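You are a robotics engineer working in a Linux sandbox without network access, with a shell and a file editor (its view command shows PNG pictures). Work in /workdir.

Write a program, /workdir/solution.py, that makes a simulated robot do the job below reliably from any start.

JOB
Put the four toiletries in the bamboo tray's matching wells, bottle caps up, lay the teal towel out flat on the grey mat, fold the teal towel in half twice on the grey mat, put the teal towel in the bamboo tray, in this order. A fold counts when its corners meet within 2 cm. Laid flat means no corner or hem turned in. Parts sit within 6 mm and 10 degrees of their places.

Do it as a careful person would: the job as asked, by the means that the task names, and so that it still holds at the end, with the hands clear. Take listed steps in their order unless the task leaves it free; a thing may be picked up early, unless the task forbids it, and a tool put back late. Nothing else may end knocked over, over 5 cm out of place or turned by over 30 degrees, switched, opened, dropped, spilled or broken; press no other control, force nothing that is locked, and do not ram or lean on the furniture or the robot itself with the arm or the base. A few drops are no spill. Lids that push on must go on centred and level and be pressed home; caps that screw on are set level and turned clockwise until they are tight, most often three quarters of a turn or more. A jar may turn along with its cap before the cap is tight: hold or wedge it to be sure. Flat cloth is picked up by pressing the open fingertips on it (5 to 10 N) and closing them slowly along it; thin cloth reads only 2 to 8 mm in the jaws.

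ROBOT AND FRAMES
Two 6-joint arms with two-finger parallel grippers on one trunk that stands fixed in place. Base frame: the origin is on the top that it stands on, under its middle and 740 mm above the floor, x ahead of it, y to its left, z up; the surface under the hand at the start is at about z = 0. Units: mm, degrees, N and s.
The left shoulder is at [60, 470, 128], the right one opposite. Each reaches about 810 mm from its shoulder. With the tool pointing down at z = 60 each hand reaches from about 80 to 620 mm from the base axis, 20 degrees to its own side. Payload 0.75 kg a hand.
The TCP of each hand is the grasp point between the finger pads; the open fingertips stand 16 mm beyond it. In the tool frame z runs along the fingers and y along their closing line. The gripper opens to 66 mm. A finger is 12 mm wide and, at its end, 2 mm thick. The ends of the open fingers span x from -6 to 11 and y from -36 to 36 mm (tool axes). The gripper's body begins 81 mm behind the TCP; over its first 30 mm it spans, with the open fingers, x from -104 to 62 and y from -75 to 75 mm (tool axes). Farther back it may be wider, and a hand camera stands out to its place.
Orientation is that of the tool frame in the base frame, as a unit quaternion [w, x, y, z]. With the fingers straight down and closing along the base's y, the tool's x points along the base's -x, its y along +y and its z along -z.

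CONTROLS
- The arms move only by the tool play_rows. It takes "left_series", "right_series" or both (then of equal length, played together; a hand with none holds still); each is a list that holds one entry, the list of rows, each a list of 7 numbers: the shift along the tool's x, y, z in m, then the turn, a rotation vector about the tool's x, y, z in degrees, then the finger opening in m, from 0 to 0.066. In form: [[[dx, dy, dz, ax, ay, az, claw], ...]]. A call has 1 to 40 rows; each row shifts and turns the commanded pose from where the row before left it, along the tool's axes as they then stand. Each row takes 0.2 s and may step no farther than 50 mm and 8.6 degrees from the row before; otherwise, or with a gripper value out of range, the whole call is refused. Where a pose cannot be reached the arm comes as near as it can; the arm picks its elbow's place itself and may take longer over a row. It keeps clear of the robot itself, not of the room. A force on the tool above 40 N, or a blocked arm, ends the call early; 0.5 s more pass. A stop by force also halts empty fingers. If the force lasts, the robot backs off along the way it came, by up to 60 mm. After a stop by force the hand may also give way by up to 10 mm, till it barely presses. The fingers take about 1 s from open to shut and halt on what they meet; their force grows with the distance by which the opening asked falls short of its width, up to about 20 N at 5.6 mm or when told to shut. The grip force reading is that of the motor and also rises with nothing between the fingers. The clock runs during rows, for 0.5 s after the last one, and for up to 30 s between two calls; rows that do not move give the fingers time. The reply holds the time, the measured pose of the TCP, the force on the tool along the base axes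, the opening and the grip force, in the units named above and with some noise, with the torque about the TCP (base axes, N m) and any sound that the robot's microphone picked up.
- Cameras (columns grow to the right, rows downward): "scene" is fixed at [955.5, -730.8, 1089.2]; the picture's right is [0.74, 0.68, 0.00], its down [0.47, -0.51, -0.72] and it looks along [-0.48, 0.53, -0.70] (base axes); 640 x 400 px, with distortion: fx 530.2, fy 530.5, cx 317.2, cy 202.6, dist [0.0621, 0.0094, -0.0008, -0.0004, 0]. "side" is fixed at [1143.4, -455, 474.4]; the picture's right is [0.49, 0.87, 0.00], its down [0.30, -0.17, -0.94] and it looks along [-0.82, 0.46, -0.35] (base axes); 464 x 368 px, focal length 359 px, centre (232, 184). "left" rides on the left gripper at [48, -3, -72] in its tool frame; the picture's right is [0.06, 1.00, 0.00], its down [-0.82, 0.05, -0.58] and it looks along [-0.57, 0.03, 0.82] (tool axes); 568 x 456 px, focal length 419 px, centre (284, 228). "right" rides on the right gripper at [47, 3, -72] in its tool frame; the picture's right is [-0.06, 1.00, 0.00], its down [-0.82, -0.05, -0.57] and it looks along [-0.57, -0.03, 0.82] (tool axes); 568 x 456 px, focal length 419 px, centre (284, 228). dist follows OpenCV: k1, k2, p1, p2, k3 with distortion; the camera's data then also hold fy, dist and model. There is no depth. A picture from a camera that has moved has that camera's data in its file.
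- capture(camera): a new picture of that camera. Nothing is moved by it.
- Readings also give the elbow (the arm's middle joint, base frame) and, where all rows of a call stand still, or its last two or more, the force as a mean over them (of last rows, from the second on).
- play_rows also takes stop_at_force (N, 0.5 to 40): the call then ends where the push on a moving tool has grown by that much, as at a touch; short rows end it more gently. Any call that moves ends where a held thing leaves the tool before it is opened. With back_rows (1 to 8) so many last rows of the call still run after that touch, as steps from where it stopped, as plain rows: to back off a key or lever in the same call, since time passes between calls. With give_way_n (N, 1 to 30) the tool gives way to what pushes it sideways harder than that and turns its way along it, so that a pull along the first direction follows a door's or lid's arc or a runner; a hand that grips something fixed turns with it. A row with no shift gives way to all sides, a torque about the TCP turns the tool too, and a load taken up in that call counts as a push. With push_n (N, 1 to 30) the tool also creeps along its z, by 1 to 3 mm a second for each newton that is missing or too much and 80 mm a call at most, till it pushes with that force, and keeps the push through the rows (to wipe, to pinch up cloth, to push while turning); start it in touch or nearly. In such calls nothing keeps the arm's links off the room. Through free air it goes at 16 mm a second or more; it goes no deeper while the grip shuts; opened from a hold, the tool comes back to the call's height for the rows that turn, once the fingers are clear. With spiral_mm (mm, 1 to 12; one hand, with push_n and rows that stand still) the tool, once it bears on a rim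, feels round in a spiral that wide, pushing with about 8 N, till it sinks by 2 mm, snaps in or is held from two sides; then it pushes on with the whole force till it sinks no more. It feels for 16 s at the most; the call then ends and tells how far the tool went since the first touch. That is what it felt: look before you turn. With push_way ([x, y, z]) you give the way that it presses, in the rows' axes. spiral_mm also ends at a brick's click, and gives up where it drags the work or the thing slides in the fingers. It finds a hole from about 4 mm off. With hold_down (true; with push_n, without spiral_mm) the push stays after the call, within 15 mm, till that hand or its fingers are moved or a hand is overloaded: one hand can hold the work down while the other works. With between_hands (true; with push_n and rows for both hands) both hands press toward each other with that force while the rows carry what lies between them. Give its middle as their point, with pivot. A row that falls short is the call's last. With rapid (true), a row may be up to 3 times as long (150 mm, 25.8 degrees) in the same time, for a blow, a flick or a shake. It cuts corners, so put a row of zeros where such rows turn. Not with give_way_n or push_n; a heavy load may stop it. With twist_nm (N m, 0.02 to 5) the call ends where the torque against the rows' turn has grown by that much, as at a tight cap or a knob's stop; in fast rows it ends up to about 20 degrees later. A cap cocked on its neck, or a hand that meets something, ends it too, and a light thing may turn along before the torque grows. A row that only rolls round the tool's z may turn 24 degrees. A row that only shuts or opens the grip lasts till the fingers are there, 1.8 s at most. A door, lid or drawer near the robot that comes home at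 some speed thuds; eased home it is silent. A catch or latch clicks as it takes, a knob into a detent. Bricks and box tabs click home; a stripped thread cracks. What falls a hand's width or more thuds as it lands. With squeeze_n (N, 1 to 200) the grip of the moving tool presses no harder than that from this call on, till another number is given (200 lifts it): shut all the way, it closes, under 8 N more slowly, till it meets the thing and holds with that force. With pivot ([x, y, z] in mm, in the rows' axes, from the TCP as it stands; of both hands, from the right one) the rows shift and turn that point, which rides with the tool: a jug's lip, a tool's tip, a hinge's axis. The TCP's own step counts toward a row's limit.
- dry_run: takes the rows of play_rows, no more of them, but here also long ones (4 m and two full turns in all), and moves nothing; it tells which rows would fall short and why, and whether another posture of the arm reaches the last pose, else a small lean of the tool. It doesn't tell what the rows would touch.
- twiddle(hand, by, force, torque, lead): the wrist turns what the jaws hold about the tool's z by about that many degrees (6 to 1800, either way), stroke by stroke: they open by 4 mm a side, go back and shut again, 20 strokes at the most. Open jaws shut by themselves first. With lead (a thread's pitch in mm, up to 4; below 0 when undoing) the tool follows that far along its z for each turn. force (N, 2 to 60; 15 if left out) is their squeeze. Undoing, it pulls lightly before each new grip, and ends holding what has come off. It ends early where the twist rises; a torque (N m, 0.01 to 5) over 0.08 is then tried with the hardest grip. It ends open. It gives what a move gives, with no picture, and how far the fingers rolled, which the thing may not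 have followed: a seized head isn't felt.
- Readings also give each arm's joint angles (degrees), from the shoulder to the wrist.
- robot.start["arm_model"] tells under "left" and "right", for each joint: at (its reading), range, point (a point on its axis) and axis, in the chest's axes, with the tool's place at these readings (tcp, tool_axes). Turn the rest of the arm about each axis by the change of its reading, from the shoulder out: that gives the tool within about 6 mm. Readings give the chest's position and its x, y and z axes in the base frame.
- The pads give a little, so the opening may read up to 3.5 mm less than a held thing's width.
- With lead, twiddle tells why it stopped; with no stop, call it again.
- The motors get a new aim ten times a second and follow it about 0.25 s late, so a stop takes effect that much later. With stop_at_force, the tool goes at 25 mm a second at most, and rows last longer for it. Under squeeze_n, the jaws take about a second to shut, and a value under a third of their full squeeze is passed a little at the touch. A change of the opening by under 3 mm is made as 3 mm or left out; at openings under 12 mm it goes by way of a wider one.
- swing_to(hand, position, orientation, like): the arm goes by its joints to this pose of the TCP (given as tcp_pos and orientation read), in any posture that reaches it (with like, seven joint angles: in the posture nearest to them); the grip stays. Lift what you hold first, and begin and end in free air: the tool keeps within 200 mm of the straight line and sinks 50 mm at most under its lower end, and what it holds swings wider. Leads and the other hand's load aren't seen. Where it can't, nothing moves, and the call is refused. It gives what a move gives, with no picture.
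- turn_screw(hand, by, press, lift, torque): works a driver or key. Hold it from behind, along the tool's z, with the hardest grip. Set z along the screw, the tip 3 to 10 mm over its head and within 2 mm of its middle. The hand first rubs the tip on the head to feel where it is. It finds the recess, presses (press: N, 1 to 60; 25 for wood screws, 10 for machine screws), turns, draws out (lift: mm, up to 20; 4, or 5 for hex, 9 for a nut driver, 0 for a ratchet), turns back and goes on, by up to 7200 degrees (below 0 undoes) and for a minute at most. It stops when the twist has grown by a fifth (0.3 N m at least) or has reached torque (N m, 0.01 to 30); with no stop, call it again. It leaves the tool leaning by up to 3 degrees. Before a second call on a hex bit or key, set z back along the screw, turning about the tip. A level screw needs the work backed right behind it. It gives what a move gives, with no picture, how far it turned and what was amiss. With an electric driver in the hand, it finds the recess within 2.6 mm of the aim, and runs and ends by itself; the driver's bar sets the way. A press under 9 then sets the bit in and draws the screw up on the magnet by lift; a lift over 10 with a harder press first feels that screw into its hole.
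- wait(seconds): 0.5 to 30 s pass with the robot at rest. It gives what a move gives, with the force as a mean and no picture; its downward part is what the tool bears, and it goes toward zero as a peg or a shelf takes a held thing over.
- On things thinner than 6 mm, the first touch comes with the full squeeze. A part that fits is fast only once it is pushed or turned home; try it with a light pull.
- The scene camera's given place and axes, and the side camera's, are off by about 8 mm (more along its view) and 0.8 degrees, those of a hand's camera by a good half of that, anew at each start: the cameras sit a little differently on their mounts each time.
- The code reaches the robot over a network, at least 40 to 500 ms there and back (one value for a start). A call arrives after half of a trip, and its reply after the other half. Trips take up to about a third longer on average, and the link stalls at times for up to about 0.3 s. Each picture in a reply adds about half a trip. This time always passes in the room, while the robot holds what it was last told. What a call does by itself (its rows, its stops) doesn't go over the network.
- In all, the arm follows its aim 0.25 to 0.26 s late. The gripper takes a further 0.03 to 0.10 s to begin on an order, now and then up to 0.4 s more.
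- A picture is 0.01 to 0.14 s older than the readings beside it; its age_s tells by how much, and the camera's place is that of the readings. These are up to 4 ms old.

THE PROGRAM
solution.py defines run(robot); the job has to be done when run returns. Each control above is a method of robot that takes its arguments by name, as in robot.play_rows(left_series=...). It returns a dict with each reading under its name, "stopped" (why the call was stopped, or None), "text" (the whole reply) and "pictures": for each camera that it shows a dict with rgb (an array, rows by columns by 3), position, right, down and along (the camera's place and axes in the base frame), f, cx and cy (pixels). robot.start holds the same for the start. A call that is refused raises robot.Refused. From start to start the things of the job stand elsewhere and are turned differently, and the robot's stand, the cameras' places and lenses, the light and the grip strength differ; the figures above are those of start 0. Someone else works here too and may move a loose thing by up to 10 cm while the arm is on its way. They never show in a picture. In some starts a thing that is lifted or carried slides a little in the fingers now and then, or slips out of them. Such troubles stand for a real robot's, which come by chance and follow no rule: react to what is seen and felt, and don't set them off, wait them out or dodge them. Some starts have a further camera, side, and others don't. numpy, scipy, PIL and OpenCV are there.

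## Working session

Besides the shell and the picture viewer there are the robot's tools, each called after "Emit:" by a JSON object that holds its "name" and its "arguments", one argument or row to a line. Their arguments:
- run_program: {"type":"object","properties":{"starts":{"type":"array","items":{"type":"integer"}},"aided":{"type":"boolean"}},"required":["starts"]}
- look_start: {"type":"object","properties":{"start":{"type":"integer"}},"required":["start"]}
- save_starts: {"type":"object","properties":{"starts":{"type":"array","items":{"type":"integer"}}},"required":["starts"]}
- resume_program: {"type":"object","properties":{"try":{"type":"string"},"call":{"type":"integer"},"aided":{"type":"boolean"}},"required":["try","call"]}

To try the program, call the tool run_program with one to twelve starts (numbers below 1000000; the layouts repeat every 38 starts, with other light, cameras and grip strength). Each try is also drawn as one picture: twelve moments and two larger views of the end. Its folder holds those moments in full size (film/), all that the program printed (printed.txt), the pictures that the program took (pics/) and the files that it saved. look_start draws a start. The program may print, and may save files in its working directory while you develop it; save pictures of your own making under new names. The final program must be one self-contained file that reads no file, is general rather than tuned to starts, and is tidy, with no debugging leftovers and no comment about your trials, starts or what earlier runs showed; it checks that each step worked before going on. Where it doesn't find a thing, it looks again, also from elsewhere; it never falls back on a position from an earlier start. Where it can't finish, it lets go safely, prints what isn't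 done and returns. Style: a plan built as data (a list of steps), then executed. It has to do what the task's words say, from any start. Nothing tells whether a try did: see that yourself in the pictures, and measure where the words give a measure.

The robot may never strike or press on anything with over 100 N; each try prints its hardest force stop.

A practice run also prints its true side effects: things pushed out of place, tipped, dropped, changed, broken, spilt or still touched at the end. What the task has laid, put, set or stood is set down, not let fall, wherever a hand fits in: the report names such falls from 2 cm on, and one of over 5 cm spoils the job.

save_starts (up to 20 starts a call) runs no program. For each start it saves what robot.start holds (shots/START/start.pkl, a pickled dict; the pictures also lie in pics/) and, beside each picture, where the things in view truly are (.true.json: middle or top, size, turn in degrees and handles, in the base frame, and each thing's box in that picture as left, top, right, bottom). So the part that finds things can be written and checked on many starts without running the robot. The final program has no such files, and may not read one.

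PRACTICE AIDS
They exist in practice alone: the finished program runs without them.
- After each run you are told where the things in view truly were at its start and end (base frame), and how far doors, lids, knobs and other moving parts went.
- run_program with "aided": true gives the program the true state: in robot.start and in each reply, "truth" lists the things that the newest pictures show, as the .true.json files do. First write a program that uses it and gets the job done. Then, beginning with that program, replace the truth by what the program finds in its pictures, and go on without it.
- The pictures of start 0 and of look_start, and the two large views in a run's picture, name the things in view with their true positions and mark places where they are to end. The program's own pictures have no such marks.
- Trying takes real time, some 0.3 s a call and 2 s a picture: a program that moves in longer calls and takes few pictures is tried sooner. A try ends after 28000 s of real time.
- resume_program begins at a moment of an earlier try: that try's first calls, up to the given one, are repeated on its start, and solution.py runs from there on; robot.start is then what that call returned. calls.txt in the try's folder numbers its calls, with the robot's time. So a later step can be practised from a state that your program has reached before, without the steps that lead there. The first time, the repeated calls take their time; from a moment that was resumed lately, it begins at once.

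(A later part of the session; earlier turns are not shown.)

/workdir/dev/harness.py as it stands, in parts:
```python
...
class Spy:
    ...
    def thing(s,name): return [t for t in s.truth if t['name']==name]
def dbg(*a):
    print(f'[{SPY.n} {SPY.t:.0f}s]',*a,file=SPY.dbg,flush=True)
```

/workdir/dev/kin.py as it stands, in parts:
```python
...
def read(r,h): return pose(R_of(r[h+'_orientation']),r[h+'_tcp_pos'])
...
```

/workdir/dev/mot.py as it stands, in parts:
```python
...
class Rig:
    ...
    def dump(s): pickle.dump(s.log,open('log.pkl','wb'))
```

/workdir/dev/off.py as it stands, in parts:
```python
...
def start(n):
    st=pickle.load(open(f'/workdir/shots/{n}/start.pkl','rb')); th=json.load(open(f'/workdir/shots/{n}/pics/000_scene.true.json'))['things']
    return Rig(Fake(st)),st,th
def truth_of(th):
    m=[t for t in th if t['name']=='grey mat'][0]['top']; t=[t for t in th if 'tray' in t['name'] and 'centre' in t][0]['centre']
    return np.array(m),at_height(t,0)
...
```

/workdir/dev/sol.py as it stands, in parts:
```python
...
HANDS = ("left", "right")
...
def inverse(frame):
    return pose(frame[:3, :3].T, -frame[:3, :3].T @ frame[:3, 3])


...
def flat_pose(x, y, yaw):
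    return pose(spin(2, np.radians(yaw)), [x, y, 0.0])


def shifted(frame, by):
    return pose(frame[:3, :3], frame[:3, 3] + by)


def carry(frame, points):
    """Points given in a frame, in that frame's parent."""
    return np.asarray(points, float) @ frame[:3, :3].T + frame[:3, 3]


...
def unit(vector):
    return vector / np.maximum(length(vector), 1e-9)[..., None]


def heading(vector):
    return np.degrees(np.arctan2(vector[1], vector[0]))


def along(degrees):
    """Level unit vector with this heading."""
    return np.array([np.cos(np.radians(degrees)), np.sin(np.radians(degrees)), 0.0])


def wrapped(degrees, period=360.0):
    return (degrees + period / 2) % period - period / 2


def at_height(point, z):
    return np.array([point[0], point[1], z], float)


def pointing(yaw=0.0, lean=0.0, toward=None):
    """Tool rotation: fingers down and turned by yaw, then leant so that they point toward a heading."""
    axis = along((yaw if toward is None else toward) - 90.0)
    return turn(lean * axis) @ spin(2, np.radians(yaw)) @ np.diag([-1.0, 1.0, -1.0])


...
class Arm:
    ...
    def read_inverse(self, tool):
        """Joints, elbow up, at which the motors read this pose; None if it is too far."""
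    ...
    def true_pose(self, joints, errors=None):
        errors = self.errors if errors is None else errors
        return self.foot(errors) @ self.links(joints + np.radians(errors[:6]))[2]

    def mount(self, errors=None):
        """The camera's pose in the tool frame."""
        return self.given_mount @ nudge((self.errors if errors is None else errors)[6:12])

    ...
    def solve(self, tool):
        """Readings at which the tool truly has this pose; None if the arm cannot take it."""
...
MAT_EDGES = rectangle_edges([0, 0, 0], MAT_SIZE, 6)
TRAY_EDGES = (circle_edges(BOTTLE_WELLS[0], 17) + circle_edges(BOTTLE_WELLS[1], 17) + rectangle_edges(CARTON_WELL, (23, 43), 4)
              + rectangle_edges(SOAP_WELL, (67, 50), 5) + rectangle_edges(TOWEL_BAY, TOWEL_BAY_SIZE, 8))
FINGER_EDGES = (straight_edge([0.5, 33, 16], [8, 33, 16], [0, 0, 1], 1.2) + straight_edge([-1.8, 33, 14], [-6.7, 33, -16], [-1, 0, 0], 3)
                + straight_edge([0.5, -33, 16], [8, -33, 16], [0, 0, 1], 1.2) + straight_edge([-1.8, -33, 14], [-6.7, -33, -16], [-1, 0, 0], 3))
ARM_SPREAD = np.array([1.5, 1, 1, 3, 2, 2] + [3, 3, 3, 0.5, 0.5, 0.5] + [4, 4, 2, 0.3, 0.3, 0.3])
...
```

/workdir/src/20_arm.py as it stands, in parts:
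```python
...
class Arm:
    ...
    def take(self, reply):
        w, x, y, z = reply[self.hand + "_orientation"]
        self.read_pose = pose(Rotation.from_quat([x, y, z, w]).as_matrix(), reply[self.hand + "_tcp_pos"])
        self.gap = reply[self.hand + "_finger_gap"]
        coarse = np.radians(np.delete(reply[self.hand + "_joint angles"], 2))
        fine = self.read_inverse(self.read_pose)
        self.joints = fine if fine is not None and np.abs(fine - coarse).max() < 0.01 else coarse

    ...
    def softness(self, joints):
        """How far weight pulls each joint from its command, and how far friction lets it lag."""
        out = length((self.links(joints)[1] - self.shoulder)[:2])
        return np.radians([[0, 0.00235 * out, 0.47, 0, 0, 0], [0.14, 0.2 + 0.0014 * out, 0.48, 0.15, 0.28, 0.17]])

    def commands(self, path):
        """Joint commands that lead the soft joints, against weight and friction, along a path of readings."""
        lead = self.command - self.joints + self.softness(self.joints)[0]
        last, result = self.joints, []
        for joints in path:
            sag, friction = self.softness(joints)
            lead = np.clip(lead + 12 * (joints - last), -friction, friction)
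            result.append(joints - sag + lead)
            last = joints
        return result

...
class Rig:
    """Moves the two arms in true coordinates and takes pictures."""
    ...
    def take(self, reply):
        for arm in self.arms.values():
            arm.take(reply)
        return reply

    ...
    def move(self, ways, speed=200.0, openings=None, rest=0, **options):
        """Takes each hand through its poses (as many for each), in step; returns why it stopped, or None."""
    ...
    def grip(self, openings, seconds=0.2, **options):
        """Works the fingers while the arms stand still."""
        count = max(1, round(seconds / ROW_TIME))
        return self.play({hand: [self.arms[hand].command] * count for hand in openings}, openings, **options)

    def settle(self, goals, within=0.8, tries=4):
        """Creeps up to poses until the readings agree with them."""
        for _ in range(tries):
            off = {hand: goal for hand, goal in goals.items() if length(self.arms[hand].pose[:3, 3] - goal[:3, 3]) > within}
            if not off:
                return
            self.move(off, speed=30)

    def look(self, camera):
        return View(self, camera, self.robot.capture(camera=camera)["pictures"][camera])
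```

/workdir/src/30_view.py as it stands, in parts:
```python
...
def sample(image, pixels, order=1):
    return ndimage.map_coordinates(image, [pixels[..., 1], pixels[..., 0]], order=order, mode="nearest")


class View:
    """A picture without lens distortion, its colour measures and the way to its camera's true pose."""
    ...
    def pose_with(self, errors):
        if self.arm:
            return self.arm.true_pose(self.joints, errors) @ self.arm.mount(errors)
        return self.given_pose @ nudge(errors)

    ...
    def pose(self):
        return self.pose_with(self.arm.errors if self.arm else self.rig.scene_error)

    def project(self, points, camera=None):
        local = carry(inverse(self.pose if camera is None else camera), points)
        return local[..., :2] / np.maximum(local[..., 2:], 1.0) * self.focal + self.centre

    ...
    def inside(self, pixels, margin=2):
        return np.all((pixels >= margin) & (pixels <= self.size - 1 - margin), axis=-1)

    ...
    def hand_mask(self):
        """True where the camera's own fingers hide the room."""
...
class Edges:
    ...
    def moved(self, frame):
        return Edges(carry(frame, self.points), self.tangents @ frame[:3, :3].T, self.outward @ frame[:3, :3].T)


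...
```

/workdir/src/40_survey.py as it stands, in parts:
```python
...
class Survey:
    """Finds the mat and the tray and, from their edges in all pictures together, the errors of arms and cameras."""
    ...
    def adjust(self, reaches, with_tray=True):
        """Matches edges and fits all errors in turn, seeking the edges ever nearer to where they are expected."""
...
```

```bash
cd /workdir && cat src/30_view.py src/40_survey.py dev/harness.py dev/build.py dev/off.py
```

```text
# ---------------------------------------------------------------- pictures

FINGER_PIECES = [np.array([[x, y, z] for z, xs, ys in piece for x in xs for y in ys], float) for piece in (
    [(16, (-2, 10), (0, 2)), (-24, (-8, 19), (0, 14)), (-52, (-13, 24), (0, 24))],
    [(-42, (-30, 24), (2, 45)), (-60, (-60, 24), (2, 45))])]


def given_camera_pose(picture):
    axes = np.column_stack([picture["right"], picture["down"], picture["along"]])
    return pose(Rotation.from_matrix(axes).as_matrix(), picture["position"])


def sample(image, pixels, order=1):
    return ndimage.map_coordinates(image, [pixels[..., 1], pixels[..., 0]], order=order, mode="nearest")


class View:
    """A picture without lens distortion, its colour measures and the way to its camera's true pose."""

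    def __init__(self, rig, camera, picture):
        self.rig, self.camera = rig, camera
        self.arm = rig.arms.get(camera)
        self.given_pose = given_camera_pose(picture)
        self.focal = np.array([picture["f"], picture.get("fy", picture["f"])])
        self.centre = np.array([picture["cx"], picture["cy"]]) - 0.5
        rgb = np.asarray(picture["rgb"], np.float32)
        if "dist" in picture:
            lens = np.array([[self.focal[0], 0, self.centre[0]], [0, self.focal[1], self.centre[1]], [0, 0, 1]])
            rgb = cv2.undistort(rgb, lens, np.asarray(picture["dist"], float))
        self.rgb = cv2.GaussianBlur(rgb, (0, 0), 0.7)
        red, green, blue = np.moveaxis(self.rgb, 2, 0)
        self.light = self.rgb.mean(axis=2)
        self.yellow = ((red + green) / 2 - blue) / (self.light + 10)
        self.red = (red - green) / (self.light + 10)
        self.size = np.array(self.light.shape[::-1])
        if self.arm:
            self.joints, self.gap = self.arm.joints.copy(), self.arm.gap

    def pose_with(self, errors):
        if self.arm:
            return self.arm.true_pose(self.joints, errors) @ self.arm.mount(errors)
        return self.given_pose @ nudge(errors)

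    @property
    def pose(self):
        return self.pose_with(self.arm.errors if self.arm else self.rig.scene_error)

    def project(self, points, camera=None):
        local = carry(inverse(self.pose if camera is None else camera), points)
        return local[..., :2] / np.maximum(local[..., 2:], 1.0) * self.focal + self.centre

    def ground(self, pixels, z=0.0):
        """Where the rays of pixels meet the level z."""
        camera = self.pose
        flat = (np.asarray(pixels, float) - self.centre) / self.focal
        rays = np.concatenate([flat, np.ones_like(flat[..., :1])], axis=-1) @ camera[:3, :3].T
        return camera[:3, 3] + rays * ((z - camera[2, 3]) / np.minimum(rays[..., 2:], -1e-3))

    def inside(self, pixels, margin=2):
        return np.all((pixels >= margin) & (pixels <= self.size - 1 - margin), axis=-1)

    def top_view(self, image, low, high, step, z=0.0):
        """A measure of this picture laid out on a level grid: rows run along x, columns along y; nan where unseen."""
        x, y = np.meshgrid(np.arange(low[0], high[0], step), np.arange(low[1], high[1], step), indexing="ij")
        pixels = self.project(np.stack([x, y, np.full_like(x, z, float)], axis=-1))
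        return np.where(self.inside(pixels), sample(image, pixels), np.nan)

    def hand_mask(self):
        """True where the camera's own fingers hide the room."""
        mask = np.zeros(self.light.shape, np.uint8)
        if self.arm:
            for side, piece in itertools.product((-1, 1), FINGER_PIECES):
                corners = self.project((piece + [0, self.gap / 2, 0]) * [1, side, 1], self.arm.mount())
                cv2.fillConvexPoly(mask, cv2.convexHull(np.clip(corners, -5000, 5000).round().astype(np.int32)), 1)
        return cv2.dilate(mask, np.ones((9, 9))) > 0

    def find_edges(self, edges, camera, reach, test, hidden=None):
        """Seeks each edge point across its edge, up to reach pixels away, where test(inner, outer) holds.

        Gives the indices of the points found, their pixels and the edges' normals in the picture.
        """
        pixels = self.project(edges.points, camera)
        tangents = self.project(edges.points + 0.5 * edges.tangents, camera) - pixels
        outward = self.project(edges.points + 0.5 * edges.outward, camera) - pixels
        normals = unit(tangents[:, ::-1] * [1, -1])
        normals *= np.where(np.sum(normals * outward, axis=1) < 0, -1, 1)[:, None]
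        steps = np.arange(-reach - 3, reach + 3.01, 0.5)
        lines = pixels[:, None] + normals[:, None] * steps[None, :, None]
        usable = self.inside(lines, 1) & (carry(inverse(camera), edges.points)[:, 2:] > 20)
        if hidden is not None:
            usable &= sample(hidden.astype(np.uint8), lines, 0) == 0
        colours = np.stack([sample(image, lines) for image in (self.light, self.yellow, self.red)])
        count = len(steps) - 12
        inner, outer = (Colour(*colours[:, :, first:first + count]) for first in (1, 11))
        slope = (colours[0, :, 7:7 + count] - colours[0, :, 5:5 + count]) * np.sign(outer.light - inner.light)
        strength = slope * (test(inner, outer) & usable[:, :count] & usable[:, 12:])
        index, best = np.arange(len(pixels)), np.clip(np.argmax(strength, axis=1), 1, count - 2)
        before, peak, after = (slope[index, best + k] for k in (-1, 0, 1))
        found = (strength[index, best] > 3) & (peak >= np.maximum(before, after))
        offset = steps[best + 6] + 0.25 * (before - after) / np.minimum(before - 2 * peak + after, -1e-6)
        return index[found], (pixels + normals * offset[:, None])[found], normals[found]


@dataclass
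class Colour:
    light: np.ndarray
    yellow: np.ndarray
    red: np.ndarray


@dataclass
class Edges:
    """Points on the edges of a thing, each with its edge's direction and the way out."""
    points: np.ndarray
    tangents: np.ndarray
    outward: np.ndarray

    def __add__(self, other):
        return Edges(np.r_[self.points, other.points], np.r_[self.tangents, other.tangents], np.r_[self.outward, other.outward])

    def moved(self, frame):
        return Edges(carry(frame, self.points), self.tangents @ frame[:3, :3].T, self.outward @ frame[:3, :3].T)


def straight_edge(start, end, outward, step):
    start, end = np.array(start, float), np.array(end, float)
    count = max(2, int(length(end - start) / step))
    points = start + (end - start) * ((np.arange(count) + 0.5) / count)[:, None]
    return Edges(points, np.tile(unit(end - start), (count, 1)), np.tile(np.array(outward, float), (count, 1)))


def rectangle_edges(centre, size, step):
    corners = np.add(centre, np.array([[-1, -1, 0], [1, -1, 0], [1, 1, 0], [-1, 1, 0]]) * [size[0] / 2, size[1] / 2, 0])
    sides = [straight_edge(a, b, np.cross(unit(b - a), UP), step) for a, b in zip(corners, np.roll(corners, -1, axis=0))]
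    return sum(sides[1:], sides[0])


def circle_edges(centre, radius, count=24):
    outward = np.array([along(angle) for angle in np.arange(count) * 360 / count])
    return Edges(centre + radius * outward, np.cross(UP, outward), outward)


# ---------------------------------------------------------------- the mat, the tray and the arms' errors

MAT_SIZE = np.array([340.0, 470.0])
TRAY_HALF, TRAY_RIM, TRAY_FLOOR = 135.0, 24.0, 6.0
TOWEL_BAY, TOWEL_BAY_SIZE = np.array([0.0, 31.0, TRAY_RIM]), (258.0, 196.0)
BOTTLE_WELLS = [np.array([-102.5, -101.4, TRAY_RIM]), np.array([-45.2, -101.4, TRAY_RIM])]
CARTON_WELL = np.array([8.7, -101.3, TRAY_RIM])
SOAP_WELL = np.array([84.0, -101.5, TRAY_RIM])
MAT_EDGES = rectangle_edges([0, 0, 0], MAT_SIZE, 6)
TRAY_EDGES = (circle_edges(BOTTLE_WELLS[0], 17) + circle_edges(BOTTLE_WELLS[1], 17) + rectangle_edges(CARTON_WELL, (23, 43), 4)
              + rectangle_edges(SOAP_WELL, (67, 50), 5) + rectangle_edges(TOWEL_BAY, TOWEL_BAY_SIZE, 8))
FINGER_EDGES = (straight_edge([0.5, 33, 16], [8, 33, 16], [0, 0, 1], 1.2) + straight_edge([-1.8, 33, 14], [-6.7, 33, -16], [-1, 0, 0], 3)
                + straight_edge([0.5, -33, 16], [8, -33, 16], [0, 0, 1], 1.2) + straight_edge([-1.8, -33, 14], [-6.7, -33, -16], [-1, 0, 0], 3))
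ARM_SPREAD = np.array([1.5, 1, 1, 3, 2, 2] + [3, 3, 3, 0.5, 0.5, 0.5] + [4, 4, 2, 0.3, 0.3, 0.3])
SCENE_SPREAD = np.array([8, 8, 12, 0.8, 0.8, 0.8])
TABLE_AREA = (100, -800), (800, 800)


def mat_border(inner, outer):
    return (outer.yellow - inner.yellow > 0.22) & (inner.red > -0.3) & (inner.light > 0.3 * outer.light) & (outer.light > 1.2 * inner.light)


def well_border(inner, outer):
    return (outer.yellow > 0.1) & (inner.yellow > 0.05) & (outer.light > 1.15 * inner.light)


def finger_border(inner, outer):
    return (inner.light < 60) & (outer.light > 1.6 * inner.light + 5)


def best_fit(view, measure, edges, z, yaws, width):
    """Place and yaw at which a measure rises the most from inside the edges to outside; also that mean rise."""
    step = 3.0
    top = view.top_view(measure, *TABLE_AREA, step, z)
    top = np.nan_to_num(top, nan=np.nanmedian(top)).astype(np.float32)
    half = int(length(edges.points[:, :2]).max() / step) + 5
    best = (-np.inf, None)
    for yaw in yaws:
        turned = edges.moved(flat_pose(0, 0, yaw))
        pattern = np.zeros((2 * half + 1, 2 * half + 1), np.float32)
        for sign in (-1, 1):
            cells = ((turned.points + sign * width * turned.outward)[:, :2] / step).round().astype(int) + half
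            np.add.at(pattern, tuple(cells.T), sign / len(cells))
        score = cv2.filter2D(top, -1, pattern, borderType=cv2.BORDER_REPLICATE)
        cell = np.unravel_index(score.argmax(), score.shape)
        best = max(best, (score[cell], [*(TABLE_AREA[0] + step * np.array(cell)), yaw]), key=lambda pair: pair[0])
    return np.array(best[1], float), best[0]


class Survey:
    """Finds the mat and the tray and, from their edges in all pictures together, the errors of arms and cameras."""

    def __init__(self, rig, scene):
        self.rig, self.views = rig, [scene]
        self.mat_place, mat_score = best_fit(scene, np.clip(scene.yellow, -0.15, 0.25), MAT_EDGES, 0, range(-20, 21, 2), 7)
        self.tray_place = np.zeros(3)
        self.adjust([8, 5, 3], with_tray=False)
        wood = np.log(scene.light + 5) * (scene.yellow > 0.1)
        shade = np.where(wood > 0, wood - ndimage.gaussian_filter(wood, 6) / np.maximum(ndimage.gaussian_filter((wood > 0) * 1.0, 6), 0.01), 0)
        self.tray_place, tray_score = best_fit(scene, np.clip(shade, -0.3, 0.3), TRAY_EDGES, TRAY_RIM, range(-180, 180, 3), 4)
        self.adjust([3, 2])
        self.scores = mat_score, tray_score

    @property
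    def mat(self):
        return flat_pose(*self.mat_place)

    @property
    def tray(self):
        return flat_pose(*self.tray_place)

    def matches(self, view, reach, with_tray):
        """Edge points found in a view, as (frame's name, points in that frame, pixels, normals)."""
        camera, hidden = view.pose, view.hand_mask()
        found = []
        for name, edges, frame, test in [("mat", MAT_EDGES, self.mat, mat_border), ("tray", TRAY_EDGES, self.tray, well_border)][:1 + with_tray]:
            index, pixels, normals = view.find_edges(edges.moved(frame), camera, reach, test, hidden)
            found.append((name, edges.points[index], pixels, normals))
        if view.arm and view.gap > OPEN - 0.5:
            index, pixels, normals = view.find_edges(FINGER_EDGES, view.arm.mount(), 1.5 * reach, finger_border)
            found.append(("fingers", FINGER_EDGES.points[index], pixels, normals))
        return found

    def adjust(self, reaches, with_tray=True):
        """Matches edges and fits all errors in turn, seeking the edges ever nearer to where they are expected."""
        arms = self.rig.arms
        spread = np.r_[ARM_SPREAD, ARM_SPREAD, SCENE_SPREAD, np.full(6, 1e3)]
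        for reach in reaches:
            matched = [(view, self.matches(view, reach if view.arm or len(self.views) == 1 else 2, with_tray)) for view in self.views]

            def misfits(values):
                errors = {"left": values[:18], "right": values[18:36], "scene": values[36:42]}
                frames = {"mat": flat_pose(*values[42:45]), "tray": flat_pose(*values[45:])}
                result = []
                for view, found in matched:
                    camera = view.pose_with(errors[view.camera])
                    for name, points, pixels, normals in found:
                        if name == "fingers":
                            shown = view.project(points, view.arm.mount(errors[view.camera]))
                        else:
                            shown = view.project(carry(frames[name], points), camera)
                        result.append(np.sum((shown - pixels) * normals, axis=1))
                return np.concatenate(result)

            values = np.r_[arms["left"].errors, arms["right"].errors, self.rig.scene_error, self.mat_place, self.tray_place]
            middle = np.r_[np.zeros(42), values[42:]]
            values, self.misfit, self.info = robust_fit(misfits, values, middle, spread, max(0.6, reach / 5))
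            arms["left"].errors, arms["right"].errors, self.rig.scene_error, self.mat_place, self.tray_place = np.split(values, [18, 36, 42, 45])


def robust_fit(misfits, values, middle, spread, scale, rounds=2):
    """Gauss-Newton fit that discounts misfits beyond scale and holds the values near their middle."""
    for _ in range(rounds):
        base = misfits(values)
        slopes = np.column_stack([(misfits(values + 0.01 * axis) - base) / 0.01 for axis in np.eye(len(values))])
        step = np.zeros(len(values))
        for _ in range(8):
            weights = 1 / (1 + ((base + slopes @ step) / scale) ** 2) / (2 * scale) ** 2
            information = slopes.T @ (slopes * weights[:, None]) + np.diag(spread ** -2.0)
            step = -np.linalg.solve(information, slopes.T @ (weights * base) + (values - middle) / spread ** 2)
        values = values + step
    return values, misfits(values), information

import pickle as _pk, time as _tm, traceback as _tb
np.set_printoptions(precision=1,suppress=True,linewidth=200)
class Spy:
    def __init__(s,robot):
        s._r=robot; s.start=robot.start; s.Refused=robot.Refused; s.n=0; s.truth=robot.start.get('truth'); s.t=0; s.t0=_tm.time()
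        s.f=open('log.pkl','wb'); _pk.dump(('start',{},robot.start),s.f); s.dbg=open('dbg.txt','w'); s.rig=None
        globals()['SPY']=s
    def __getattr__(s,name):
        fn=getattr(s._r,name)
        def call(**kw):
            r=fn(**kw); s.n+=1; s.t=r.get('time_s',s.t); s.last=r
            if r.get('truth'): s.truth=r['truth']
            d={k:v for k,v in r.items() if k!='text'}
            if s.rig: d['state']=dict(errors={h:a.errors.copy() for h,a in s.rig.arms.items()},scene=s.rig.scene_error.copy(),cmd={h:a.command.copy() for h,a in s.rig.arms.items()})
            _pk.dump((name,kw,d),s.f); s.f.flush()
            if r['stopped']: dbg('STOP',r['stopped'])
            for k in r:
                if 'short' in k: dbg('SHORT',k,r[k])
            return r
        return call
    def thing(s,name): return [t for t in s.truth if t['name']==name]
def dbg(*a):
    print(f'[{SPY.n} {SPY.t:.0f}s]',*a,file=SPY.dbg,flush=True)
import glob
def source(): return ''.join(open(f).read() for f in sorted(glob.glob('/workdir/src/*.py'))).rstrip('\n')+'\n'
if __name__=='__main__':
    import sys
    s=source()
    if len(sys.argv)>1:
        s+='\n\n'+open('/workdir/dev/harness.py').read()+'\n'+open(sys.argv[1]).read()
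    open('/workdir/solution.py','w').write(s); open('/workdir/dev/sol.py','w').write(source())
    compile(s,'solution.py','exec')
import sys,pickle,json,glob;sys.path.insert(0,'/workdir/dev')
import sol
from sol import *
from montage import mont,save,label
np.set_printoptions(precision=2,suppress=True,linewidth=200)
class Fake:
    def __init__(s,st): s.start=st
def start(n):
    st=pickle.load(open(f'/workdir/shots/{n}/start.pkl','rb')); th=json.load(open(f'/workdir/shots/{n}/pics/000_scene.true.json'))['things']
    return Rig(Fake(st)),st,th
def truth_of(th):
    m=[t for t in th if t['name']=='grey mat'][0]['top']; t=[t for t in th if 'tray' in t['name'] and 'centre' in t][0]['centre']
    return np.array(m),at_height(t,0)
def readlog(d):
    out=[]
    with open(d+'/log.pkl','rb') as f:
        while True:
            try: out.append(pickle.load(f))
            except EOFError: return out
```

View /workdir/start0/pics/000_scene.png

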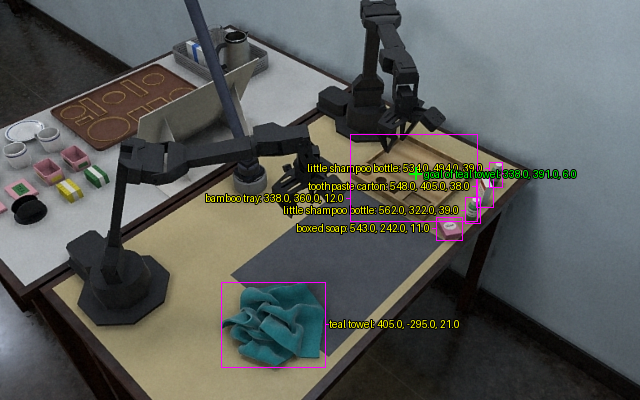

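```bash
cd /workdir && cat shots/0/pics/000_scene.true.json | python3 -c "
import json,sys
d=json.load(sys.stdin)
for k,v in d.items():
    if k!='things': print(k,v)
for t in d['things']: print(t)
"; ls runs dev view; cat dev/exp_fric.py; cat dev/montage.py
```

```text
time_s 0.0
{'name': 'boxed soap', 'centre': [543.0, 242.0, 11.0], 'size': [46.0, 62.0, 22.0], 'yaw': 55.0, 'tilt': 0, 'foot_top_z': [0.0, 22.0], 'box': [436, 217, 462, 240]}
{'name': 'toothpaste carton', 'centre': [548.0, 405.0, 38.0], 'size': [40.0, 20.0, 75.0], 'yaw': -41.0, 'tilt': 0, 'foot_top_z': [0.0, 75.0], 'box': [476, 177, 493, 207]}
{'name': 'little shampoo bottle', 'centre': [562.0, 322.0, 39.0], 'size': [30.0, 30.0, 78.0], 'yaw': 7.0, 'tilt': 0, 'foot_top_z': [0.0, 78.0], 'box': [465, 197, 480, 223]}
{'name': 'little shampoo bottle', 'centre': [534.0, 494.0, 39.0], 'size': [30.0, 30.0, 78.0], 'yaw': 70.0, 'tilt': 0, 'foot_top_z': [0.0, 78.0], 'box': [489, 162, 502, 187]}
{'name': 'teal towel', 'centre': [405.0, -295.0, 21.0], 'corners': [[330.0, -385.0, 16.0], [542.0, -282.0, 3.0], [382.0, -164.0, 3.0], [295.0, -271.0, 23.0]], 'top_z': 68.0, 'own_corners': [[426.0, -331.0, 3.0], [330.0, -385.0, 16.0], [382.0, -164.0, 3.0], [542.0, -282.0, 3.0]], 'lies_open': 0.33, 'box': [221, 282, 325, 367]}
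{'name': 'grey mat', 'top': [385.0, -30.0, 0.0], 'size': [470.0, 340.0], 'yaw': 90.0}
{'name': 'bamboo tray', 'top': [338.0, 391.0, 6.0], 'size': [196.0, 258.0], 'yaw': 90.0}
{'name': 'bamboo tray', 'centre': [338.0, 360.0, 12.0], 'size': [270.0, 270.0, 24.0], 'yaw': 90.0, 'tilt': 0, 'foot_top_z': [0.0, 24.0], 'box': [350, 134, 477, 221]}
dev:
__pycache__
an_fric.py
build.py
cal004.py
exp_fric.py
fing.py
fing2.py
fing3.py
fitm.py
harness.py
kin.py
montage.py
mot.py
off.py
pnp.pkl
pnp.py
sag.py
sol.py
vis.py

runs:
003_start0
004_start0
004_start4
004_start7
005_start1
005_start5
005_start8

view:
a.png
b.png
scene0.png
scene12.png
scene24.png
scene36.png
def run(robot):
    robot=Spy(robot); g=Rig(robot); robot.rig=g; rng=np.random.default_rng(0); out=[]
    for base in ([330,250,120],[500,300,140],[470,120,100]):
        B={'left':pose(pointing(0,20 if base[1]<200 else 0,-40),base),'right':pose(pointing(0,20 if base[1]<200 else 0,40),np.multiply(base,[1,-1,1])+[0,0,30])}
        for h in HANDS: g.swing(h,B[h])
        for k in range(16):
            amp=[25,25,3,1.5][k%4]
            G={h:(shifted(B[h],rng.uniform(-1,1,3)*amp)@nudge(np.r_[0,0,0,rng.uniform(-5,5,3)]) if amp>5 else shifted(g.arms[h].pose,rng.uniform(-1,1,3)*amp)) for h in HANDS}
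            q0={h:g.arms[h].joints.copy() for h in HANDS}
            g.move(G,speed=60)
            for h in HANDS:
                a=g.arms[h]; out.append(dict(h=h,amp=amp,q0=q0[h],des=a.solve(G[h]),q=a.joints.copy(),cmd=a.command.copy(),err=a.pose[:3,3]-G[h][:3,3]))
    _pk.dump(out,open('fric.pkl','wb'))
import pickle,sys,cv2,numpy as np
def mont(ims,cols,scale=1.0):
    ims=[cv2.resize(i,None,fx=scale,fy=scale,interpolation=cv2.INTER_AREA if scale<1 else cv2.INTER_CUBIC) for i in ims]
    h=max(i.shape[0] for i in ims);w=max(i.shape[1] for i in ims)
    rows=(len(ims)+cols-1)//cols
    out=np.zeros((rows*h,cols*w,3),np.uint8)
    for k,i in enumerate(ims):
        out[k//cols*h:k//cols*h+i.shape[0],k%cols*w:k%cols*w+i.shape[1]]=i
    return out
def save(p,rgb): cv2.imwrite(p,rgb[:,:,::-1])
def label(im,t):
    im=np.ascontiguousarray(im).copy();cv2.putText(im,str(t),(5,20),0,0.6,(255,255,0),2);return im
```

View /workdir/start0/pics/000_side.png

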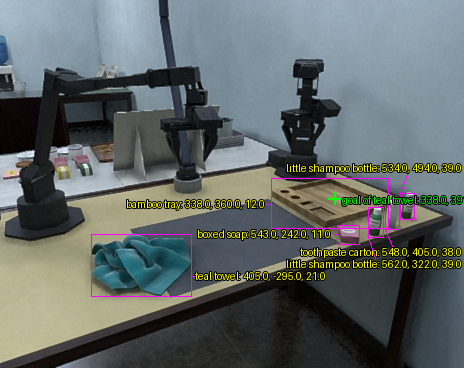

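```bash
cd /workdir && python3 dev/build.py && cat > dev/pick_views.py <<'E'
from off import *
import itertools,sys
g,st,th=start(0)
mat,tray=truth_of(th)
def mk(h,mat,tray):
    v=View(g,h,st['pictures'][h]); return v
def info_of(h,T,view,hidden,mat,tray):
    a=g.arms[h]; q=a.solve(T)
    if q is None: return None
    view.joints=q
    rows=[]
    pts=[];nr=[]
    cam=view.pose_with(np.zeros(18))
    for E,F,wt in ((MAT_EDGES,flat_pose(mat[0],mat[1],0),0),(TRAY_EDGES,flat_pose(tray[0],tray[1],0),1)):
        e=E.moved(F); px=view.project(e.points,cam); loc=carry(inverse(cam),e.points)
        ok=view.inside(px,8)&(loc[:,2]>30)&(loc[:,2]<600)
        ok&=sample(hidden.astype(np.uint8),px,0)==0
        if wt==0: ok&=~((e.points[:,1]<mat[1]-120)&(np.abs(e.points[:,0]-mat[0])<150))
        else: ok&=np.random.default_rng(0).random(len(ok))<0.6
        t=view.project(e.points+0.5*e.tangents,cam)-px; n=unit(t[:,::-1]*[1,-1])
        pts.append(e.points[ok]);nr.append(n[ok])
    if sum(map(len,pts))<15: return None
    def f(v):
        c=view.pose_with(v[:18]); out=[]
        for k in range(2):
            ctr=[mat,tray][k]; P=carry(flat_pose(ctr[0]+v[18+3*k],ctr[1]+v[19+3*k],v[20+3*k]),pts[k]-at_height(ctr,0)) if len(pts[k]) else pts[k]
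            out.append(np.sum(view.project(P,c)*nr[k],axis=1) if len(P) else [])
        return np.concatenate(out)
    b=f(np.zeros(24)); J=np.column_stack([(f(0.01*e)-b)/0.01 for e in np.eye(24)])
    return J.T@J/(1.2**2)*min(1,60/len(b))
def task_J(h,Ts):
    a=g.arms[h]; Js=[]
    for T in Ts:
        q=a.solve(T)
        if q is None: continue
        b=a.true_pose(q,np.zeros(18))[:3,3]
        J=np.column_stack([(a.true_pose(q,0.01*e[:18])[:3,3]-b)/0.01 for e in np.eye(24)])
        J[0,18]-=1;J[1,19]-=1
        Js.append(J)
    return np.concatenate(Js)
for h in HANDS:
    s=1 if h=='left' else -1
    view=View(g,h,st['pictures'][h]); hidden=view.hand_mask()
    a=g.arms[h]
    # finger info
    def ff(v): 
        px=view.project(FINGER_EDGES.points,a.mount(v[:18])); t=view.project(FINGER_EDGES.points+0.5*FINGER_EDGES.tangents,a.mount())-view.project(FINGER_EDGES.points,a.mount()); return np.sum(px*unit(t[:,::-1]*[1,-1]),axis=1)
    b=ff(np.zeros(24)); Jf=np.column_stack([(ff(0.01*e)-b)/0.01 for e in np.eye(24)])
    I0=np.diag(np.r_[ARM_SPREAD,[20,20,0.5]*2]**-2.0)+Jf.T@Jf/1.0
    cands=[]
    ys=(-20,100,220,340) if s>0 else (60,-40,-140,-240)
    for x,y,z,yaw,lean in itertools.product((-170,-60,50),ys,(130,220,320),(-90,-45,0,45,90),(-35,-15,10)):
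        ok=True
        for mx,my in itertools.product((385,435),(-80,20)):
            T=pose(pointing(yaw,lean),[mx+x,my+y,z]); q=a.solve(T)
            if q is None or q[1]<np.radians(-18) or abs(q[3])>np.radians(80) or q[4]<np.radians(25): ok=False
        if not ok: continue
        T=pose(pointing(yaw,lean),[mat[0]+x,mat[1]+y,z]); I=info_of(h,T,view,hidden,mat,tray)
        if I is not None: cands.append(((x,y,z,yaw,lean),I))
    Ts=[pose(pointing(yw,15,-s*50),[mat[0]+x,mat[1]+s*y,16]) for x in(-150,0,150) for y in (0,150) for yw in (0,-s*90)]
    if s>0: Ts+=[pose(pointing(yw),tray+[x,-101,50]) for x in (-100,-45,10,84) for yw in (0,0,-90)]+[pose(pointing(yw,10),[550,y,40]) for y in (250,400,500) for yw in (-60,0,60)]
    else: Ts+=[pose(pointing(yw),[x,-330,16]) for x in (300,420,540) for yw in (-60,0,60)]
    Jt=task_J(h,Ts); I=I0.copy(); print(h,len(cands))
    for k in range(9):
        sc=[np.trace(Jt@np.linalg.solve(I+c[1],Jt.T)) for c in cands]; i=int(np.argmin(sc)); I=I+cands[i][1]
        print(cands[i][0],np.sqrt(sc[i]/len(Jt)*3).round(2)); cands.pop(i)
E
cd dev && time python3 pick_views.py
```

```text
left 195
(50, 220, 130, 90, 10) 4.73
(-170, 220, 130, 45, 10) 2.52
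(-60, 340, 130, 90, -35) 2.13
(-60, 220, 130, -45, -15) 2.02
(-170, 340, 130, -45, -35) 1.98
(50, 340, 130, -90, 10) 1.96
(-170, 100, 130, -90, 10) 1.95
(50, 220, 130, 90, -35) 1.94
(-60, 220, 130, 0, -35) 1.94
right 164
(-60, -40, 220, 90, 10) 5.59
(50, -240, 130, 90, 10) 2.73
(-170, -140, 130, 90, -35) 2.03
(-60, -140, 320, -45, -35) 1.7
(-170, 60, 130, 45, 10) 1.58
(-170, -140, 130, 0, 10) 1.54
(-170, 60, 130, 90, 10) 1.51
(-60, -40, 130, -45, 10) 1.49
(-170, -140, 130, -45, -35) 1.48
real	0m2.019s
user	0m2.053s
sys	0m0.097s
```

```bash
cd /workdir && python3 - <<'E'
import re
p='src/20_arm.py'; s=open(p).read()
old=s[s.index("        lead = self.command - self.joints + self.softness(self.joints)[0]"):s.index("        last, result = self.joints, []")]
new='''        sag, friction = self.softness(self.joints)
        lead = np.clip(self.command - self.joints + sag, -friction, friction)
        self.command = self.joints - sag + lead  # a lag beyond the friction is put down to the command and made up for
'''
s=s.replace(old,new); open(p,'w').write(s)
E
cat >> dev/harness.py <<'E'
def readlog(d):
    out=[]
    with open(d+'/log.pkl','rb') as f:
        while True:
            try: out.append(_pk.load(f))
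            except EOFError: return out
def tw():
    t=SPY.thing('teal towel')
    return t[0] if t else None
def twc():
    t=tw(); return np.array(t['own_corners']) if t else None
def snap(g,cams=('scene',),note=''):
    vs=[g.look(c) for c in cams]; t=tw()
    dbg(note,'corners',t and t['own_corners'],'open',t and t.get('lies_open'),'top',t and t['top_z'])
    return vs
def st(g,h,note=''):
    a=g.arms[h]; r=SPY.last
    dbg(note,h,a.pose[:3,3],'gap',a.gap,'F',r.get(h+'_wrist_force'),'grip',r.get(h+'_grip_force'))
def keep(g,sv,name='state.pkl',**more):
    _pk.dump(dict(n=SPY.n,start=SPY.start0,errors={h:a.errors for h,a in g.arms.items()},scene=g.scene_error,cmd={h:a.command for h,a in g.arms.items()},opening={h:a.opening for h,a in g.arms.items()},mat=sv.mat_place,tray=sv.tray_place,more=more),open(name,'wb'))
    dbg('KEPT',name,'call',SPY.n)
class _R: pass
def restore(robot,path):
    d=_pk.load(open(path,'rb')); f=_R(); f.start=d['start']; g=Rig(f); g.robot=robot; robot.rig=g; robot.start0=d['start']; robot.n=d['n']
    for h,a in g.arms.items(): a.errors=d['errors'][h]; a.command=d['cmd'][h]; a.opening=d['opening'][h]
    g.scene_error=d['scene']; g.take(robot.wait(seconds=0.5))
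    sv=Survey.__new__(Survey); sv.rig=g; sv.views=[]; sv.mat_place=d['mat']; sv.tray_place=d['tray']
    return g,sv,d['more']
E
sed -i "s/s._r=robot; s.start=robot.start;/s._r=robot; s.start=s.start0=robot.start;/" dev/harness.py
cat >> src/40_survey.py <<'E'


# Where the hands look from: x and y from the mat's middle, height, yaw and lean.
HIGH_VIEWS = [{"left": (-60, 220, 300, 0, -25), "right": (-60, -140, 320, -45, -35)},
              {"left": (-60, 340, 220, 60, -25), "right": (-60, -60, 220, 80, 10)}]
LOW_VIEWS = [{"left": (50, 220, 150, 90, 10), "right": (50, -240, 140, 90, 10)},
             {"left": (-170, 220, 140, 45, 10), "right": (-170, -140, 140, 90, -35)},
             {"left": (-170, 340, 140, -45, -35), "right": (-170, 40, 130, 45, 10)},
             {"left": (-60, 230, 140, -45, -15), "right": (-170, -140, 130, 0, 10)},
             {"left": (-170, 140, 130, -90, 10), "right": (-60, -160, 130, -45, 10)}]


def survey_table(rig):
    """Looks at the mat and the tray from many sides, first from high up, and fits all errors to what is seen."""
    survey = Survey(rig, View(rig, "scene", rig.robot.start["pictures"]["scene"]))
    for views, reaches in ((HIGH_VIEWS, [60, 30, 15]), (LOW_VIEWS, [30, 15])):
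        for both in views:
            rig.move({hand: pose(pointing(yaw, lean), survey.mat[:3, 3] + [x, y, z]) for hand, (x, y, z, yaw, lean) in both.items()}, rest=1)
            survey.views += [rig.look(hand) for hand in HANDS]
        survey.adjust(reaches, with_tray=False)
        survey.adjust([10, 5, 3, 3])
    return survey
E
cat > dev/exp_c1.py <<'E'
def run(robot):
    robot=Spy(robot); g=Rig(robot); robot.rig=g
    sv=survey_table(g); M=sv.mat[:3,3]
    dbg('mat',sv.mat_place,'tray',sv.tray_place,np.median(abs(sv.misfit)),len(sv.misfit)); dbg([t for t in robot.start['truth'] if t['name'] in('grey mat','bamboo tray')])
    for h in HANDS: dbg(h,g.arms[h].errors)
    g.move({'left':pose(pointing(0,0),M+[-100,250,200]),'right':pose(pointing(0,-25),[360,-300,300])},rest=1)
    keep(g,sv)
    snap(g,('right','scene'))
    C=twc(); ctr=np.array(tw()['centre']); c=C[3]; d=unit(at_height(ctr-c,0))
    # touch test on the mat with both hands
    g.move({'left':pose(pointing(0,0),M+[-50,200,40])},rest=1); g.settle({'left':pose(pointing(0,0),M+[-50,200,26])}); st(g,'left','above')
    for k in range(2):
        g.grip({'left':66},1.0,push_n=7); st(g,'left','push'); dbg(SPY.last['text'])
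    g.take(robot.wait(seconds=1)); st(g,'left','wait')
    g.move({'left':pose(pointing(0,0),M+[-50,200,60])},rest=1); st(g,'left','up')
    g.move({'left':pose(pointing(0,0),M+[-100,250,200])},rest=1); st(g,'left','up')
    p=at_height(c+d*30,0); yaw=wrapped(heading(-d))
    R=pointing(yaw,0)
    T=pose(R,p+[0,0,16+3]-R[:,0]*4)
    g.move({'right':[shifted(T,[0,0,120]),shifted(T,[0,0,40])]},openings={'right':40},rest=1); snap(g,('right',))
    g.settle({'right':shifted(T,[0,0,8])}); st(g,'right','above')
    g.grip({'right':40},1.6,push_n=7); st(g,'right','push'); snap(g,('right',))
    g.grip({'right':0},2.4,push_n=7); st(g,'right','shut'); snap(g,('right','scene'))
    g.move({'right':shifted(T,[0,0,60])},speed=60,rest=1); st(g,'right','lift'); snap(g,('right','scene'))
    g.move({'right':pose(R,[420,-280,250])},speed=100,rest=1); st(g,'right','lift'); snap(g,('right','scene'))
    g.move({'right':pose(pointing(0,30),[420,-150,450])},speed=100,rest=3); st(g,'right','lift'); snap(g,('right','scene','side'))
    keep(g,sv,'state2.pkl')
E
python3 dev/build.py dev/exp_c1.py
```

```text
(no output)
```

Emit:
{"name": "run_program", "arguments": {
  "starts": [0],
  "aided": true
}}

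```text
start 0: the program crashed; ended at 0 s after 0 calls; force stops 0; side effects: none; picture: runs/006_start0/film.png
truly, at the start (base frame, mm): boxed soap middle [543.0, 242.0, 11.0], turned 55.0 degrees; toothpaste carton middle [548.0, 405.0, 38.0], turned -41.0 degrees; little shampoo bottle middle [562.0, 322.0, 39.0], turned 7.0 degrees; little shampoo bottle middle [534.0, 494.0, 39.0], turned 70.0 degrees; teal towel middle [405.0, -295.0, 21.0], its own corners [[426.0, -331.0, 3.0], [330.0, -385.0, 16.0], [382.0, -164.0, 3.0], [542.0, -282.0, 3.0]], 33% lying open; grey mat top [385.0, -30.0, 0.0], turned 90.0 degrees; bamboo tray top [338.0, 391.0, 6.0], turned 90.0 degrees; bamboo tray middle [338.0, 360.0, 12.0], turned 90.0 degrees
truly, at the end (base frame, mm): boxed soap middle [543.0, 242.0, 11.0], turned 55.0 degrees; toothpaste carton middle [548.0, 405.0, 38.0], turned -41.0 degrees; little shampoo bottle middle [562.0, 322.0, 39.0], turned 7.0 degrees; little shampoo bottle middle [534.0, 494.0, 39.0], turned 70.0 degrees; teal towel middle [405.0, -295.0, 21.0], its own corners [[426.0, -331.0, 3.0], [330.0, -385.0, 16.0], [382.0, -164.0, 3.0], [542.0, -282.0, 3.0]], 33% lying open; grey mat top [385.0, -30.0, 0.0], turned 90.0 degrees; bamboo tray top [338.0, 391.0, 6.0], turned 90.0 degrees; bamboo tray middle [338.0, 360.0, 12.0], turned 90.0 degrees
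Traceback (most recent call last):
  File "solution.py", line 638, in run
    sv=survey_table(g); M=sv.mat[:3,3]
  File "solution.py", line 577, in survey_table
    rig.move({hand: pose(pointing(yaw, lean), survey.mat[:3, 3] + [x, y, z]) for hand, (x, y, z, yaw, lean) in both.items()}, rest=1)
    ~~~~~~~~^^^^^^^^^^^^^^^^^^^^^^^^^^^^^^^^^^^^^^^^^^^^^^^^^^^^^^^^^^^^^^^^^^^^^^^^^^^^^^^^^^^^^^^^^^^^^^^^^^^^^^^^^^^^^^^^^^^^^^^^^
  File "solution.py", line 253, in move
    raise Failed(f"the {hand} hand cannot follow the way to {way[-1][:3, 3].round()}")
<run_path>.Failed: the left hand cannot follow the way to [329. 188. 300.]
```

```bash
cd /workdir && cat > dev/chk_views.py <<'E'
from off import *
g,st,th=start(0)
for h in HANDS:
    a=g.arms[h]
    for both in HIGH_VIEWS+LOW_VIEWS:
        x,y,z,yaw,lean=both[h]; Q=[]
        for mx,my in itertools.product((385,435),(-80,20)):
            q=a.read_inverse(pose(pointing(yaw,lean),[mx+x,my+y,z])); Q.append(np.degrees(q) if q is not None else np.full(6,np.nan))
        print(h,both[h],np.min(Q,0).round(),np.max(Q,0).round())
E
cd dev; python3 chk_views.py
```

```text
left (-60, 220, 300, 0, -25) [nan nan nan nan nan nan] [nan nan nan nan nan nan]
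left (-60, 340, 220, 60, -25) [ 6. -9. 89. 23. 87. 66.] [ 24.   5. 105.  25.  95.  82.]
left (50, 220, 150, 90, 10) [ 32.  21.  25.  -8.  88. 122.] [ 44.  50.  77.  -7. 111. 134.]
left (-170, 220, 140, 45, 10) [ 55. -11.  96. -10.  73. 103.] [ 70.   9. 120.  -9.  78. 117.]
left (-170, 340, 140, -45, -35) [ 34.  -5.  97.  -7.  99. -10.] [ 51.  13. 120.   3. 105.   6.]
left (-60, 230, 140, -45, -15) [36.  9. 65. -2. 89. -9.] [ 50.  30.  96.   1. 100.   5.]
left (-170, 140, 130, -90, 10) [ 53.  -5.  89.   4.  61. -39.] [ 68.  15. 115.   7.  67. -24.]
right (-60, -140, 320, -45, -35) [ 23.   6.  32.  35. 108.  82.] [ 38.  32.  71.  39. 117.  98.]
right (-60, -60, 220, 80, 10) [ 44.   7.  45.   4.  81. -36.] [ 57.  32.  84.   6.  94. -23.]
right (50, -240, 140, 90, 10) [ 15.   8.  73.   9.  72. -77.] [ 30.  25.  97.  10.  78. -62.]
right (-170, -140, 140, 90, -35) [ 61.  11.  66. -17. 102. -28.] [ 72.  32. 100. -11. 113. -20.]
right (-170, 40, 130, 45, 10) [66. 15. 50. -5. 67. 22.] [76. 39. 89. -4. 82. 31.]
right (-170, -140, 130, 0, 10) [ 56. -12.  99. -10.  64.  59.] [ 71.   8. 123.  -9.  69.  75.]
right (-60, -160, 130, -45, 10) [ 41.   1.  80. -11.  71.  89.] [ 56.  21. 108. -10.  80. 103.]
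```

```bash
cd /workdir && sed -i 's/"left": (-60, 220, 300, 0, -25), "right": (-60, -140, 320, -45, -35)/"left": (-120, 270, 280, -20, -15), "right": (-90, -170, 290, -45, -25)/; s/"left": (50, 220, 150, 90, 10)/"left": (30, 230, 150, 90, 10)/' src/40_survey.py && python3 dev/build.py dev/exp_c1.py && cd dev && python3 chk_views.py | grep -E "280|290|150"
```

```text
left (-120, 270, 280, -20, -15) [ 33.  -7.  62.   4. 112.  14.] [ 50.  15.  89.   8. 117.  32.]
left (30, 230, 150, 90, 10) [ 32.  16.  44.  -8.  86. 123.] [ 45.  40.  84.  -7. 102. 135.]
right (-90, -170, 290, -45, -25) [ 25.  -4.  60.  25. 101.  76.] [ 41.  16.  86.  26. 107.  91.]
```

Emit:
{"name": "run_program", "arguments": {
  "starts": [0],
  "aided": true
}}

```text
start 0: the program crashed; ended at 29 s after 21 calls; force stops 0; side effects: none; picture: runs/007_start0/film.png
truly, at the start (base frame, mm): boxed soap middle [543.0, 242.0, 11.0], turned 55.0 degrees; toothpaste carton middle [548.0, 405.0, 38.0], turned -41.0 degrees; little shampoo bottle middle [562.0, 322.0, 39.0], turned 7.0 degrees; little shampoo bottle middle [534.0, 494.0, 39.0], turned 70.0 degrees; teal towel middle [405.0, -295.0, 21.0], its own corners [[426.0, -331.0, 3.0], [330.0, -385.0, 16.0], [382.0, -164.0, 3.0], [542.0, -282.0, 3.0]], 33% lying open; grey mat top [385.0, -30.0, 0.0], turned 90.0 degrees; bamboo tray top [338.0, 391.0, 6.0], turned 90.0 degrees; bamboo tray middle [338.0, 360.0, 12.0], turned 90.0 degrees
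truly, at the end (base frame, mm): boxed soap middle [543.0, 242.0, 11.0], turned 55.0 degrees; toothpaste carton middle [548.0, 405.0, 38.0], turned -41.0 degrees; little shampoo bottle middle [562.0, 322.0, 39.0], turned 7.0 degrees; little shampoo bottle middle [534.0, 494.0, 39.0], turned 70.0 degrees; teal towel middle [405.0, -295.0, 21.0], its own corners [[426.0, -331.0, 3.0], [330.0, -385.0, 16.0], [382.0, -164.0, 3.0], [542.0, -282.0, 3.0]], 33% lying open; grey mat top [385.0, -30.0, 0.0], turned 90.0 degrees; bamboo tray top [338.0, 391.0, 6.0], turned 90.0 degrees; bamboo tray middle [338.0, 360.0, 12.0], turned 90.0 degrees
Traceback (most recent call last):
  File "solution.py", line 641, in run
    g.move({'left':pose(pointing(0,0),M+[-100,250,200]),'right':pose(pointing(0,-25),[360,-300,300])},rest=1)
    ~~~~~~^^^^^^^^^^^^^^^^^^^^^^^^^^^^^^^^^^^^^^^^^^^^^^^^^^^^^^^^^^^^^^^^^^^^^^^^^^^^^^^^^^^^^^^^^^^^^^^^^^^
  File "solution.py", line 253, in move
    raise Failed(f"the {hand} hand cannot follow the way to {way[-1][:3, 3].round()}")
<run_path>.Failed: the right hand cannot follow the way to [ 360. -300.  300.]
```

```bash
cd /workdir && cat runs/007_start0/dbg.txt | cut -c1-300; cd dev; cat > ws.py <<'E'
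from off import *
g,st,th=start(0); print(st['arm_model']['right']['range'])
a=g.arms['right']
print('z\\r',*['%9d'%r for r in range(250,801,50)])
for z in (16,60,120,200,280,360,440,520,600):
    row=[]
    for r in range(250,801,50):
        ok=[l for l in range(-60,121,2) if a.solve(pose(pointing(45,l),at_height(a.shoulder,z)+r*along(45))) is not None]
        row.append('%4d..%3d'%(min(ok),max(ok)) if ok else '        -')
    print('%3d'%z,*row)
E
python3 ws.py
```

```text
[21 28s] mat [383.5 -31.5  -0.2] tray [338.  358.9  -0.2] 0.19209972254079363 2912
[21 28s] [{'name': 'grey mat', 'top': [385.0, -30.0, 0.0], 'size': [470.0, 340.0], 'yaw': 90.0}, {'name': 'bamboo tray', 'top': [338.0, 391.0, 6.0], 'size': [196.0, 258.0], 'yaw': 90.0}, {'name': 'bamboo tray', 'centre': [338.0, 360.0, 12.0], 'size': [270.0, 270.0, 24.0], 'yaw': 90.0, 'tilt': 0, 'fo
[21 28s] left [-0.1  0.3 -0.   0.9 -0.4  2.4  0.4  1.5 -3.3  0.5  0.2 -0.2 -0.2  1.   0.7  0.1 -0.2  0. ]
[21 28s] right [-0.3 -0.6  0.1  0.4  1.4  2.  -2.6 -0.9  2.3  0.6  0.5  0.1  1.  -1.1 -2.1  0.   0.4 -0. ]
[[-175.0, 175.0], [-104.0, 70.0], [0.0, 0.0], [2.0, 178.0], [-175.0, 175.0], [-105.0, 126.0], [-175.0, 175.0]]
z\r       250       300       350       400       450       500       550       600       650       700       750       800
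 16  -60.. 28  -60.. 28  -60.. 28  -54.. 30  -44.. 34  -30.. 36  -12.. 40    2.. 44   16.. 48   32.. 54   50.. 60         -
 60  -60.. 38  -60.. 36  -60.. 36  -50.. 36  -40.. 38  -26.. 40  -10.. 44    4.. 48   18.. 52   32.. 56   50.. 64         -
120  -60.. 20  -60.. 46  -52.. 46  -42.. 46  -34.. 46  -22.. 48   -6.. 50    8.. 52   22.. 56   36.. 62   54.. 68         -
200  -50.. 14  -44.. 30  -38.. 58  -30.. 56  -22.. 56  -10.. 56    4.. 58   18.. 60   30.. 64   44.. 68   60.. 74         -
280  -28.. 14  -26.. 30  -22.. 48  -16.. 68   -8.. 66    4.. 66   16.. 68   30.. 70   42.. 72   54.. 76   72.. 82         -
360   -8.. 22   -8.. 34   -4.. 50    0.. 78    8.. 76   20.. 76   32.. 76   42.. 78   54.. 80   68.. 84   86.. 92         -
440   10.. 34   10.. 46   14.. 60   20.. 86   30.. 86   38.. 84   48.. 86   58.. 86   70.. 90   84.. 94         -         -
520   28.. 50   30.. 60   36.. 74   42.. 96   50.. 94   58.. 94   66.. 94   76.. 96   88..100         -         -         -
600   52.. 68   56.. 78   60.. 94   64..104   70..104   78..104   86..106   98..108         -         -         -         -
```

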